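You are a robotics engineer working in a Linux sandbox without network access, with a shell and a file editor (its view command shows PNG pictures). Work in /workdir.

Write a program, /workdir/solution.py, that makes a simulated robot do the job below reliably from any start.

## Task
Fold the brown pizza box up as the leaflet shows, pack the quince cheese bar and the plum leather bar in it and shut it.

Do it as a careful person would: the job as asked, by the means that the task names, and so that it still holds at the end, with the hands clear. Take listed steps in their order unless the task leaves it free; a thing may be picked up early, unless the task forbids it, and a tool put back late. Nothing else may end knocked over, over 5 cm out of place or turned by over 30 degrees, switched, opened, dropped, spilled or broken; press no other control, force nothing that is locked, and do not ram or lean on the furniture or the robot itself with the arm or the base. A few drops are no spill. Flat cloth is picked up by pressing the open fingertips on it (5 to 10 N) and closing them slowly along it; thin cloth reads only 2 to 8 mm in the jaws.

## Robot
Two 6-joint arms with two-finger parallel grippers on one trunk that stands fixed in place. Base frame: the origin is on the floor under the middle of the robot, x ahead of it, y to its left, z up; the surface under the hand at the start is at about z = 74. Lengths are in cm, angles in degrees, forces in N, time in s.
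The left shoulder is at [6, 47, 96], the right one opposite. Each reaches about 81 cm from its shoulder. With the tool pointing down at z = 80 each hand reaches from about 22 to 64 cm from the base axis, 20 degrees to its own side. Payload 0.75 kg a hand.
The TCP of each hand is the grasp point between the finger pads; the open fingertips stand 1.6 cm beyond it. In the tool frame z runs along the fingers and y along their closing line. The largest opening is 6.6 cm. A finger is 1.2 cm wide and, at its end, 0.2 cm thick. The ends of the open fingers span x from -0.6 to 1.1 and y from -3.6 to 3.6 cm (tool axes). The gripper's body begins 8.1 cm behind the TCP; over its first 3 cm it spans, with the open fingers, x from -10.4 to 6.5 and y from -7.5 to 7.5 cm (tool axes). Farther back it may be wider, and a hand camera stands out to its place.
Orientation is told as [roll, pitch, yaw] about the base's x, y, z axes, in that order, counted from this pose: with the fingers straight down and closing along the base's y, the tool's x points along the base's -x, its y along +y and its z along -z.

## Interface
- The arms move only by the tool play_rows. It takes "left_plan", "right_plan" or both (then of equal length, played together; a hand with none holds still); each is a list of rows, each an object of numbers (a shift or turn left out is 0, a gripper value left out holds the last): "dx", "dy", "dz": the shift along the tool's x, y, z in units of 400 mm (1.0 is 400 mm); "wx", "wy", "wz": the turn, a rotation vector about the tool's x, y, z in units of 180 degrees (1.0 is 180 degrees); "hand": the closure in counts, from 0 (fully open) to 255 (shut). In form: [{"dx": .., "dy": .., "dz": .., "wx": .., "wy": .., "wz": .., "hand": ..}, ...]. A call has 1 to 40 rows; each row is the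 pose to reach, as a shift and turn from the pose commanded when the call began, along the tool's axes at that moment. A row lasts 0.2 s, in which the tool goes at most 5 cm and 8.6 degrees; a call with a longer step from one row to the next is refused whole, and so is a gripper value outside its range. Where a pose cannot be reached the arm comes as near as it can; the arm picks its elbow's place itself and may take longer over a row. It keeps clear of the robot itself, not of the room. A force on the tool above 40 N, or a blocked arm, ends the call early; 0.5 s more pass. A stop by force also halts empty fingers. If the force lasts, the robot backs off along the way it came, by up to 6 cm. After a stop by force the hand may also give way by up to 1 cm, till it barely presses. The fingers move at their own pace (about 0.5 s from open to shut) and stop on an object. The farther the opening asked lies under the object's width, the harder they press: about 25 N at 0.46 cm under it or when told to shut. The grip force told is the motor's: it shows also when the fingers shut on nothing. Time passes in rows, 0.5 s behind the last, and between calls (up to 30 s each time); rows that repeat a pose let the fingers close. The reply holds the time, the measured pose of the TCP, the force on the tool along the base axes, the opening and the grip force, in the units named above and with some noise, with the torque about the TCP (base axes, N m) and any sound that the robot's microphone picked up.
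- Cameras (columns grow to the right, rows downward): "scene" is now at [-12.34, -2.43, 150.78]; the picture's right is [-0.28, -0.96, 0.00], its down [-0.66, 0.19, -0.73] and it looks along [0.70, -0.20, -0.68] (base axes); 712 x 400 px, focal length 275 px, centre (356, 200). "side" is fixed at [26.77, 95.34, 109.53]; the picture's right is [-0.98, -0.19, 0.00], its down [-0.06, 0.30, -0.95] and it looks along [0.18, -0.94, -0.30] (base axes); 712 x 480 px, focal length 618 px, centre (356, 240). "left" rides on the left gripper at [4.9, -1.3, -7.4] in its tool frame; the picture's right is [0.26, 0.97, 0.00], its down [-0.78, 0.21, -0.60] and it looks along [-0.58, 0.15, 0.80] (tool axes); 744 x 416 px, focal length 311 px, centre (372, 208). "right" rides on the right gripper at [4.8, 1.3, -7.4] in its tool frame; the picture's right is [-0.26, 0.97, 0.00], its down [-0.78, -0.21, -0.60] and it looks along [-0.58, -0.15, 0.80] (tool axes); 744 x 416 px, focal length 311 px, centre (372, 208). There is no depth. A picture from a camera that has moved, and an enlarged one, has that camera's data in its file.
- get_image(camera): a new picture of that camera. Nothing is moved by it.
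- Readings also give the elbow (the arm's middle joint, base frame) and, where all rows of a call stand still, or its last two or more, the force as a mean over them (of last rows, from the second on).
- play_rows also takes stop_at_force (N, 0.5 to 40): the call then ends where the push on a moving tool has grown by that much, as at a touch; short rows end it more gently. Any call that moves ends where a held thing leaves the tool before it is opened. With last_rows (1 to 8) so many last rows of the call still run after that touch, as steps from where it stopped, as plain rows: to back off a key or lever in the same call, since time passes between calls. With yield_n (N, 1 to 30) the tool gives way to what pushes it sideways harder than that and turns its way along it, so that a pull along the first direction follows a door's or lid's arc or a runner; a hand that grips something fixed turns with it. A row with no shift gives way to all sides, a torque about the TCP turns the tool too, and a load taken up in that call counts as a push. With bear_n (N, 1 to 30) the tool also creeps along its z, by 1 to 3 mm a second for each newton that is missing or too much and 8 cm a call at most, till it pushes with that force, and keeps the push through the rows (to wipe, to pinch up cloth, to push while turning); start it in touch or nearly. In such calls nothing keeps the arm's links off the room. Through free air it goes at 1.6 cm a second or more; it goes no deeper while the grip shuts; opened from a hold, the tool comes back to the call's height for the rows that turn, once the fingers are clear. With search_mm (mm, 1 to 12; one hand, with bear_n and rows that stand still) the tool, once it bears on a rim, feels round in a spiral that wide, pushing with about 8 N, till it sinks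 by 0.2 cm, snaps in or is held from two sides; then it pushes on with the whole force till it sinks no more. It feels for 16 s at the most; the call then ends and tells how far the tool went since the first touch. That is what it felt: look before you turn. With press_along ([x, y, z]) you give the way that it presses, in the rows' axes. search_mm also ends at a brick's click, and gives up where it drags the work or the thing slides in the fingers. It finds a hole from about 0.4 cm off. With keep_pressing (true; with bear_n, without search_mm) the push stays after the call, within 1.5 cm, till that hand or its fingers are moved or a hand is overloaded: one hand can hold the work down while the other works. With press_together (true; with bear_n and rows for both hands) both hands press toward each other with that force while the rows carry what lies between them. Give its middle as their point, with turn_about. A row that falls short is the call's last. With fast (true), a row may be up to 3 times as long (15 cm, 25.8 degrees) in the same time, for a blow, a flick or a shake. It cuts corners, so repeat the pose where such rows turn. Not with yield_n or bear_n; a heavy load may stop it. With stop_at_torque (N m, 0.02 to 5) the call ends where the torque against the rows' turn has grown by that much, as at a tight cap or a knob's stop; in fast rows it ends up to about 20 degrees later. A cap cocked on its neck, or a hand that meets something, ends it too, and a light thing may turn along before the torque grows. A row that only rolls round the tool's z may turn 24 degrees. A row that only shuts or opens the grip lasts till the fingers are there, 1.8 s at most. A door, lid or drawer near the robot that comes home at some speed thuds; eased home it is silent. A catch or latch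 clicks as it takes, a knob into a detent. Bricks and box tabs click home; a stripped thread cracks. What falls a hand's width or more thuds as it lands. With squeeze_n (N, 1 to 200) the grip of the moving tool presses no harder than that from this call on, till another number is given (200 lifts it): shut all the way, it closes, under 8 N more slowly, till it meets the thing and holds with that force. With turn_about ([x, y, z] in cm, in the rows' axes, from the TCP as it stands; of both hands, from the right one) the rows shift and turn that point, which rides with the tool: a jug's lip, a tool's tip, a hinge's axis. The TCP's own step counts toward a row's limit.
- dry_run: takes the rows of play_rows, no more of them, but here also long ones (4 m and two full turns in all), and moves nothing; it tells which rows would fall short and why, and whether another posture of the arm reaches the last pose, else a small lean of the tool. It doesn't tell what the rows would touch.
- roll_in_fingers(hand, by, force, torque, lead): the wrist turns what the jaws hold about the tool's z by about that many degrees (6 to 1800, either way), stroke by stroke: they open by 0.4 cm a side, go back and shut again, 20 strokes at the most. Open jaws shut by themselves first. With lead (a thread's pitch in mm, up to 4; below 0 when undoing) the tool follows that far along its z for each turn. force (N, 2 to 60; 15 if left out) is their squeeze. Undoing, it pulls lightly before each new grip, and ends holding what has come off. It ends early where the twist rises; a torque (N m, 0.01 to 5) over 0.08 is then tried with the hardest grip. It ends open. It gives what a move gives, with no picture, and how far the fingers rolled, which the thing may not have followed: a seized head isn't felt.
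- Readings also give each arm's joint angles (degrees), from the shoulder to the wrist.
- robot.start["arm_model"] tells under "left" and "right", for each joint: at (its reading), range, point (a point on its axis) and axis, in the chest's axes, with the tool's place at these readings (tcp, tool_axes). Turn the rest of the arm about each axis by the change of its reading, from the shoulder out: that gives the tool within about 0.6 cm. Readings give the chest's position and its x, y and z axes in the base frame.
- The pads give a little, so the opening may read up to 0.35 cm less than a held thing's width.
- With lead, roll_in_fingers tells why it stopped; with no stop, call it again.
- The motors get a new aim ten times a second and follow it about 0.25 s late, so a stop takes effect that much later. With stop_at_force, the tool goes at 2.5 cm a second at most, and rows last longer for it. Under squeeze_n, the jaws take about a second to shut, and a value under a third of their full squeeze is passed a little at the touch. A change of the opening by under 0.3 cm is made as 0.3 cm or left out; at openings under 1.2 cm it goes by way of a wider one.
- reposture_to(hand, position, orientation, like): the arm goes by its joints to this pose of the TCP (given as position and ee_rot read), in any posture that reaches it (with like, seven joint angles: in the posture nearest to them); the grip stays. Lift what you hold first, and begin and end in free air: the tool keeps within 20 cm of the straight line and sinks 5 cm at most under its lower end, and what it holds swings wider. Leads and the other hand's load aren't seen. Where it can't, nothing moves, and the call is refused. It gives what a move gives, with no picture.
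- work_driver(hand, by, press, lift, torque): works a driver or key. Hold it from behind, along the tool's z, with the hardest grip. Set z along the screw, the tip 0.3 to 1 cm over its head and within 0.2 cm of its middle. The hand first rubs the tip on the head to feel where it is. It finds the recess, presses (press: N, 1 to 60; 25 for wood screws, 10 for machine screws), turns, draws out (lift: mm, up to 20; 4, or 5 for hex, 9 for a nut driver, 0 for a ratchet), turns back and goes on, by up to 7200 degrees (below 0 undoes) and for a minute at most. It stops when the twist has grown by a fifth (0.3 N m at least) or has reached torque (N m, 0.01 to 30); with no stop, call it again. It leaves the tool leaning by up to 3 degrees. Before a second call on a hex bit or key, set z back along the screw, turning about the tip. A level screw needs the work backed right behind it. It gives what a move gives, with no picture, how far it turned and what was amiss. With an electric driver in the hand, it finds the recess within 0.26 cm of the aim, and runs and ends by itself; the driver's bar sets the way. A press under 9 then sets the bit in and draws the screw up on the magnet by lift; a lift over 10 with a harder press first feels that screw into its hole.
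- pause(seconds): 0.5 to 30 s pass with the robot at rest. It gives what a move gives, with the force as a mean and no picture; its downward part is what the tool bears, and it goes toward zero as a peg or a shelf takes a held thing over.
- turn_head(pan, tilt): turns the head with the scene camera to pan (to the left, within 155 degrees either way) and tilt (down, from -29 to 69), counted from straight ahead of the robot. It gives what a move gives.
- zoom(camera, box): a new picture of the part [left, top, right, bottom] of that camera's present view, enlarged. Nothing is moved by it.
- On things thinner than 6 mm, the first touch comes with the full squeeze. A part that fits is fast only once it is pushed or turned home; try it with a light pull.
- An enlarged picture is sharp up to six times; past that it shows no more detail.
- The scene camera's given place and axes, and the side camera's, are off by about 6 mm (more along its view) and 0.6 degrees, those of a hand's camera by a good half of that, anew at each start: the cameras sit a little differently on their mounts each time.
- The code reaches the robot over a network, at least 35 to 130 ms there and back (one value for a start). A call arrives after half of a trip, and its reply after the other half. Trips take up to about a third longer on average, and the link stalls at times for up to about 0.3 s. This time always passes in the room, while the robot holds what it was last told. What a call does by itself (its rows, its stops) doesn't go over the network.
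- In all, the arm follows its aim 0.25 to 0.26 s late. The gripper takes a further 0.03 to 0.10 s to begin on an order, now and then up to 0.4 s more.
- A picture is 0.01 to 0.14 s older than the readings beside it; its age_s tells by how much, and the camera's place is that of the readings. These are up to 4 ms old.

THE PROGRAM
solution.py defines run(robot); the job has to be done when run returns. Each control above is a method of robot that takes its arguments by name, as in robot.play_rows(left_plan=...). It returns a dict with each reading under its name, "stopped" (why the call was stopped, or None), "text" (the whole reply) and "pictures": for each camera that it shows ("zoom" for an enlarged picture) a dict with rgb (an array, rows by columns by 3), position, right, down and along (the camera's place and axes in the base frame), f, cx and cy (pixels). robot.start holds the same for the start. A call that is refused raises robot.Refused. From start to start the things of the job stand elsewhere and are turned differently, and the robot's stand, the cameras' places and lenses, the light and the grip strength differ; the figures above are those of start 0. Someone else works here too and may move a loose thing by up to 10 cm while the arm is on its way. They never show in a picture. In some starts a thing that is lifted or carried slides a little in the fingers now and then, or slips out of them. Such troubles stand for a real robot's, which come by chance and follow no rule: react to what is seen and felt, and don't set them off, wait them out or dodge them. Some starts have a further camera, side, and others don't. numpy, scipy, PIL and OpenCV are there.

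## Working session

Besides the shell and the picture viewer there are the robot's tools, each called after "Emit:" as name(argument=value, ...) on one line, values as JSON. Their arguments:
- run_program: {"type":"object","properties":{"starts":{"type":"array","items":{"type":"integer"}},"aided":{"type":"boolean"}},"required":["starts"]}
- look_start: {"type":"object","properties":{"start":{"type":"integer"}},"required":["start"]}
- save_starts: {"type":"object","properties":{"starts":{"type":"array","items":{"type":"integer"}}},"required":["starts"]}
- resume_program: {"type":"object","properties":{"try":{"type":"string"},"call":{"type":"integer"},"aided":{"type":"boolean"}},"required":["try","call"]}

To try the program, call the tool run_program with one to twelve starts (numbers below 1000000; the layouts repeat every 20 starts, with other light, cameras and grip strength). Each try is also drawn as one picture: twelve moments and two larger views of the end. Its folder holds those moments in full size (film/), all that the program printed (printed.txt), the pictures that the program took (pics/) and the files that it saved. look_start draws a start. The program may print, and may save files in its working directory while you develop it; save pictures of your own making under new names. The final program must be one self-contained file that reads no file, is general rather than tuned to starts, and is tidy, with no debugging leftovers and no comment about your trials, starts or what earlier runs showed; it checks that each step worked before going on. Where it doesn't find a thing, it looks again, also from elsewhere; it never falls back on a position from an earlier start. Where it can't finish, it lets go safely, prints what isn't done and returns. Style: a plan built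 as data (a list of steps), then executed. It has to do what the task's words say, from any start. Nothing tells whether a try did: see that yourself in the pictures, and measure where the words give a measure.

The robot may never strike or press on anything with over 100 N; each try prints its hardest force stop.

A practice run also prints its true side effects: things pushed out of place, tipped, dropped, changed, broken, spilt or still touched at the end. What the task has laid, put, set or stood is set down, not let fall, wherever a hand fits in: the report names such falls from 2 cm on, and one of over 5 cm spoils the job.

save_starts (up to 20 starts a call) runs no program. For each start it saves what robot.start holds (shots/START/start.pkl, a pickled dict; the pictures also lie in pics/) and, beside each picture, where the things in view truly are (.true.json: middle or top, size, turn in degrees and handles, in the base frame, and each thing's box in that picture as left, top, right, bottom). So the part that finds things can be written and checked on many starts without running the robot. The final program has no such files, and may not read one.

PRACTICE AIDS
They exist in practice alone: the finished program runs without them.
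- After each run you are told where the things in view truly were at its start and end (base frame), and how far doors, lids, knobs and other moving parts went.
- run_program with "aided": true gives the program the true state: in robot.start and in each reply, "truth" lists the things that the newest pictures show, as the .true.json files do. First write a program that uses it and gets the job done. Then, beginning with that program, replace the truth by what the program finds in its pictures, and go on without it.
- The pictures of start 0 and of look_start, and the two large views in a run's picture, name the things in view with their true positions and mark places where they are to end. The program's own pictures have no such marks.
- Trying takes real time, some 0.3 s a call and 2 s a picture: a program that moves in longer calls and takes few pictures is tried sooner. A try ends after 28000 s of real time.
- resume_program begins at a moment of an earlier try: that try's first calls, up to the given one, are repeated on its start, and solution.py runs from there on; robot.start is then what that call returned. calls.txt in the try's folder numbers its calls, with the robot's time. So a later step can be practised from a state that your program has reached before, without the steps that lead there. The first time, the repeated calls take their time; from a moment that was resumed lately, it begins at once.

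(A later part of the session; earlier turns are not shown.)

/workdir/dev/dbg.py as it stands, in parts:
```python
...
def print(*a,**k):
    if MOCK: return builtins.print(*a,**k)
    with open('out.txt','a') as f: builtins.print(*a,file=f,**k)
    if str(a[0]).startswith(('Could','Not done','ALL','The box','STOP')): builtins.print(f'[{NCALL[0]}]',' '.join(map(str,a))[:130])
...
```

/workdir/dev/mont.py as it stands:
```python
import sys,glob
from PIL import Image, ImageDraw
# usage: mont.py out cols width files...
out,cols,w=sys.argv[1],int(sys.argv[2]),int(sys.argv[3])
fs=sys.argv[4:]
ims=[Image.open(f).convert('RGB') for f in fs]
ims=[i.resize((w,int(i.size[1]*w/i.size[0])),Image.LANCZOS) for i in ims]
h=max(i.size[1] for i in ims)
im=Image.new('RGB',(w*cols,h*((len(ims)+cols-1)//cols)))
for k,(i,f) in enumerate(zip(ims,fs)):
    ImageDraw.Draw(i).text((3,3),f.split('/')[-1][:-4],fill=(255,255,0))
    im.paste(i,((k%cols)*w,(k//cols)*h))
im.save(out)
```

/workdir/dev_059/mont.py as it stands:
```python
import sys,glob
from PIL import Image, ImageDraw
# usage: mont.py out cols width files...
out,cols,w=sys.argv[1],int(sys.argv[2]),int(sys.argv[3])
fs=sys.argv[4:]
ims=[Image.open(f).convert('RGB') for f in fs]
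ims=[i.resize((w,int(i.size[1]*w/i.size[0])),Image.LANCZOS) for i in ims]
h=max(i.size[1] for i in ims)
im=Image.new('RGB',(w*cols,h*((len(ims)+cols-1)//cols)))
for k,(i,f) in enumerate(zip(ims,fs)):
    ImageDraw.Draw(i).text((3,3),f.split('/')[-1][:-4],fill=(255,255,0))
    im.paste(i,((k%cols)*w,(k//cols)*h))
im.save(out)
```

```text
truly, parts that move: brown pizza box right side turns from 90 (shut) to 0 (open) degrees: -0 at the start, -0 to 153.6 on the way, 89.6 at the end; brown pizza box back wall turns from 90 (shut) to 0 (open) degrees: -0 at the start, -2.4 to 90.5 on the way, 88 at the end; brown pizza box inner wall turns from 90 (shut) to 0 (open) degrees: -0 at the start, -0 to 108 on the way, 95.9 at the end; brown pizza box left side turns from 90 (shut) to 0 (open) degrees: -0 at the start, -0 to 150.1 on the way, 89.6 at the end; brown pizza box front wall turns from 90 (shut) to 0 (open) degrees: -0 at the start, -3.5 to 90.4 on the way, 89.6 at the end; brown pizza box wall top turns from 90 (shut) to 0 (open) degrees: -0 at the start, -0.3 to 97.1 on the way, 83.3 at the end; brown pizza box right back ear turns from 90 (shut) to 0 (open) degrees: 0 at the start, -43.5 to 172 on the way, 90.7 at the end; brown pizza box right front ear turns from 90 (shut) to 0 (open) degrees: -0 at the start, -43.2 to 172 on the way, 89.6 at the end
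Could not fold the far side up at this go: stopped (left hand): the held thing left the tool; the commanded pose is now the measured one
The box is folded, packed and shut.

start 171: the program ran to its end; ended at 1176 s after 629 calls; force stops 0; side effects: none; picture: runs/116_start171/film.png
truly, at the start (base frame, cm): brown pizza box middle [37.1, 17.1, 74.1], turned 18.0 degrees; quince cheese bar middle [40.9, -15.6, 74.8], turned -92.0 degrees; brown pizza box inside top [37.1, 17.2, 74.3], turned 18.0 degrees; plum leather bar middle [51.7, -4.3, 74.8], turned 145.0 degrees; brown pizza box right back ear middle [44.2, 31.2, 74.1], turned to 0.0 degrees (shut 90.0, open 0.0); brown pizza box right side middle [47.7, 20.4, 74.1], turned to -0.0 degrees (shut 90.0, open 0.0); brown pizza box right lid wing middle [39.6, 42.0, 74.1], turned to 0.0 degrees (shut 90.0, open 0.0); brown pizza box back wall middle [33.6, 28.1, 74.1], turned to -0.0 degrees (shut 90.0, open 0.0); pizza box leaflet middle [71.9, 35.5, 87.3], turned -88.0 degrees; brown pizza box lid middle [30.3, 38.6, 74.1], turned to 0.0 degrees (shut 90.0, open 0.0); brown pizza box right front ear middle [51.1, 9.7, 74.1], turned to -0.0 degrees (shut 90.0, open 0.0); brown pizza box left back ear middle [23.2, 24.5, 74.1], turned to 0.0 degrees (shut 90.0, open 0.0); brown pizza box left front ear middle [30.0, 3.0, 74.1], turned to -0.0 degrees (shut 90.0, open 0.0); brown pizza box lid flap middle [27.0, 48.7, 74.1], turned to 0.0 degrees (shut 90.0, open 0.0); brown pizza box left lid wing middle [20.7, 36.0, 74.1], turned to 0.0 degrees (shut 90.0, open 0.0); brown pizza box front wall middle [40.6, 6.1, 74.1], turned to -0.0 degrees (shut 90.0, open 0.0)
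truly, at the end (base frame, cm): brown pizza box middle [35.8, -12.0, 74.1], turned 4.0 degrees; quince cheese bar middle [38.9, -11.5, 75.1], turned 4.0 degrees; brown pizza box inside top [35.8, -11.8, 74.3], turned 4.0 degrees; plum leather bar middle [33.0, -12.2, 75.1], turned -176.0 degrees; brown pizza box wall top middle [36.3, -20.3, 80.0], turned to 81.8 degrees (shut 90.0, open 0.0); brown pizza box left front ear middle [31.1, -20.6, 77.1], turned to 89.6 degrees (shut 90.0, open 0.0); brown pizza box front wall middle [36.3, -20.6, 77.1], turned to 89.6 degrees (shut 90.0, open 0.0); brown pizza box inner wall middle [36.3, -19.9, 77.2], turned to 97.4 degrees (shut 90.0, open 0.0); brown pizza box lid flap middle [36.3, -19.6, 76.9], turned to 87.2 degrees (shut 90.0, open 0.0); brown pizza box right front ear middle [41.5, -20.0, 77.1], turned to 89.6 degrees (shut 90.0, open 0.0); brown pizza box lid middle [35.7, -11.4, 79.6], turned to 92.9 degrees (shut 90.0, open 0.0); brown pizza box left side middle [27.6, -12.5, 77.1], turned to 89.6 degrees (shut 90.0, open 0.0); brown pizza box left lid wing middle [28.1, -12.2, 77.3], turned to 90.8 degrees (shut 90.0, open 0.0); brown pizza box right lid wing middle [43.4, -11.2, 77.3], turned to 91.5 degrees (shut 90.0, open 0.0); brown pizza box right side middle [43.9, -11.4, 77.1], turned to 89.5 degrees (shut 90.0, open 0.0); brown pizza box left back ear middle [30.0, -4.1, 77.1], turned to 92.0 degrees (shut 90.0, open 0.0)
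truly, parts that move: brown pizza box right back ear turns from 90 (shut) to 0 (open) degrees: 0 at the start, -41.5 to 172 on the way, 91.6 at the end; brown pizza box right side turns from 90 (shut) to 0 (open) degrees: -0 at the start, -0 to 152.7 on the way, 89.5 at the end; brown pizza box right lid wing turns from 90 (shut) to 0 (open) degrees: 0 at the start, 0 to 172 on the way, 91.5 at the end; brown pizza box back wall turns from 90 (shut) to 0 (open) degrees: -0 at the start, -2.5 to 90.5 on the way, 89.4 at the end; brown pizza box lid turns from 90 (shut) to 0 (open) degrees: 0 at the start, -1.6 to 92.9 on the way, 92.9 at the end; brown pizza box right front ear turns from 90 (shut) to 0 (open) degrees: -0 at the start, -41.2 to 172 on the way, 89.6 at the end; brown pizza box left back ear turns from 90 (shut) to 0 (open) degrees: 0 at the start, -29.7 to 172 on the way, 92 at the end; brown pizza box left front ear turns from 90 (shut) to 0 (open) degrees: -0 at the start, -29.5 to 172 on the way, 89.6 at the end
The box is folded, packed and shut.
```

```bash
cd /workdir; cmp solution.py tmp/final_d.py && echo same; ls runs/116_start160 runs/116_start160/film; for s in 160 161 162 163 164 165 166 167 168 169 170 171; do echo "== $s"; cat runs/116_start$s/printed.txt | cut -c1-200; done; python3 -c "
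from PIL import Image
print(Image.open('runs/116_start160/film.png').size)"
```

```text
same
runs/116_start160:
calls.txt
film
film.png
pics
printed.txt
solution.py

runs/116_start160/film:
00_0s.png
01_36s.png
02_84s.png
03_134s.png
04_234s.png
05_369s.png
06_524s.png
07_691s.png
08_810s.png
09_979s.png
10_1151s.png
11_1236s.png
== 160
The box is folded, packed and shut.
== 161
The box is folded, packed and shut.
== 162
The box is folded, packed and shut.
== 163
The box is folded, packed and shut.
== 164
The box is folded, packed and shut.
== 165
The box is folded, packed and shut.
== 166
The box is folded, packed and shut.
== 167
Could not move the bars out of the way at this go: a hand fell short of its place
Could not move the bars out of the way at this go: a hand fell short of its place
Could not fold the far side up at this go: stopped (left hand): the held thing left the tool; the commanded pose is now the measured one
The box is folded, packed and shut.
== 168
The box is folded, packed and shut.
== 169
The box is folded, packed and shut.
== 170
Could not fold the far side up at this go: stopped (left hand): the held thing left the tool; the commanded pose is now the measured one
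The box is folded, packed and shut.
== 171
The box is folded, packed and shut.
(1280, 1000)
```

View /workdir/runs/116_start171/film.png

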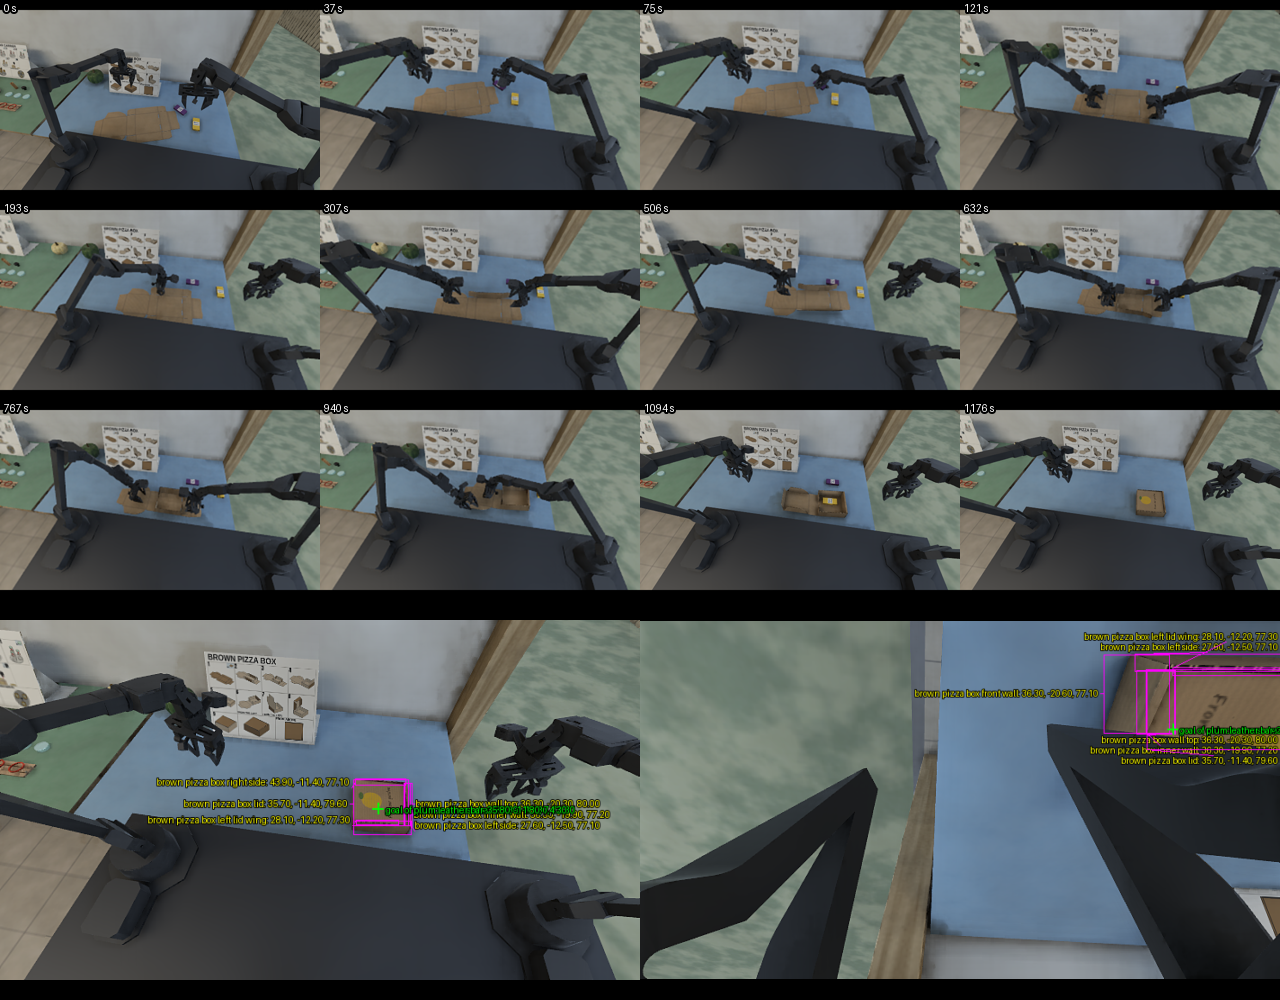

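```bash
cd /workdir; fs=""; for s in 160 161 162 163 164 165 166 167 168 169 170 171; do fs="$fs $(ls runs/116_start$s/pics/*zoom*.png | sort -V | tail -1)"; done; echo $fs | tr ' ' '\n' | head -3; python3 dev/mont.py tmp/ends116.png 4 400 $fs; cmp solution.py runs/116_start160/solution.py && echo "same as tried"; grep -n -i -E "open\(|pickle|truth|debug|todo|start [0-9]|run [0-9]|trial|earlier run" solution.py; grep -n "^import\|^from\|print(" solution.py; grep -h -i -E "stop|thud|left the tool" runs/116_start1*/calls.txt | cut -c1-200 | head -20
```

```text
runs/116_start160/pics/686_zoom.png
runs/116_start161/pics/681_zoom.png
runs/116_start162/pics/663_zoom.png
same as tried
7:import re
8:from collections import Counter, namedtuple
9:from contextlib import suppress
10:from itertools import product
12:import cv2
13:import numpy as np
14:from scipy.optimize import differential_evolution, least_squares
15:from scipy.spatial.transform import Rotation
1964:            print(f"Could not {step.what} at this go: {trouble}")
1973:            print("Not done: " + "; ".join(later.what for later in PLAN[k:] if later is not CLEAR))
1975:    print("The box is folded, packed and shut.")
```

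View /workdir/tmp/ends116.png

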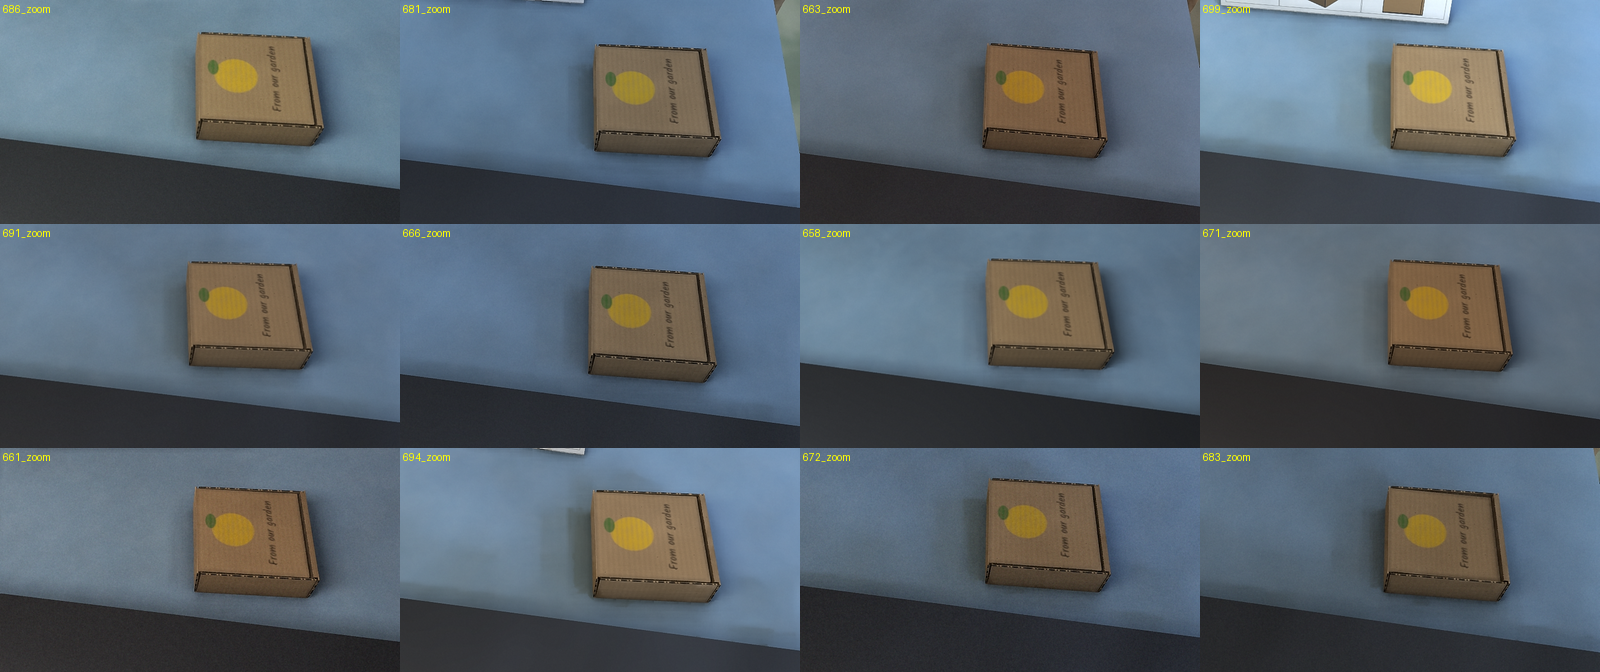

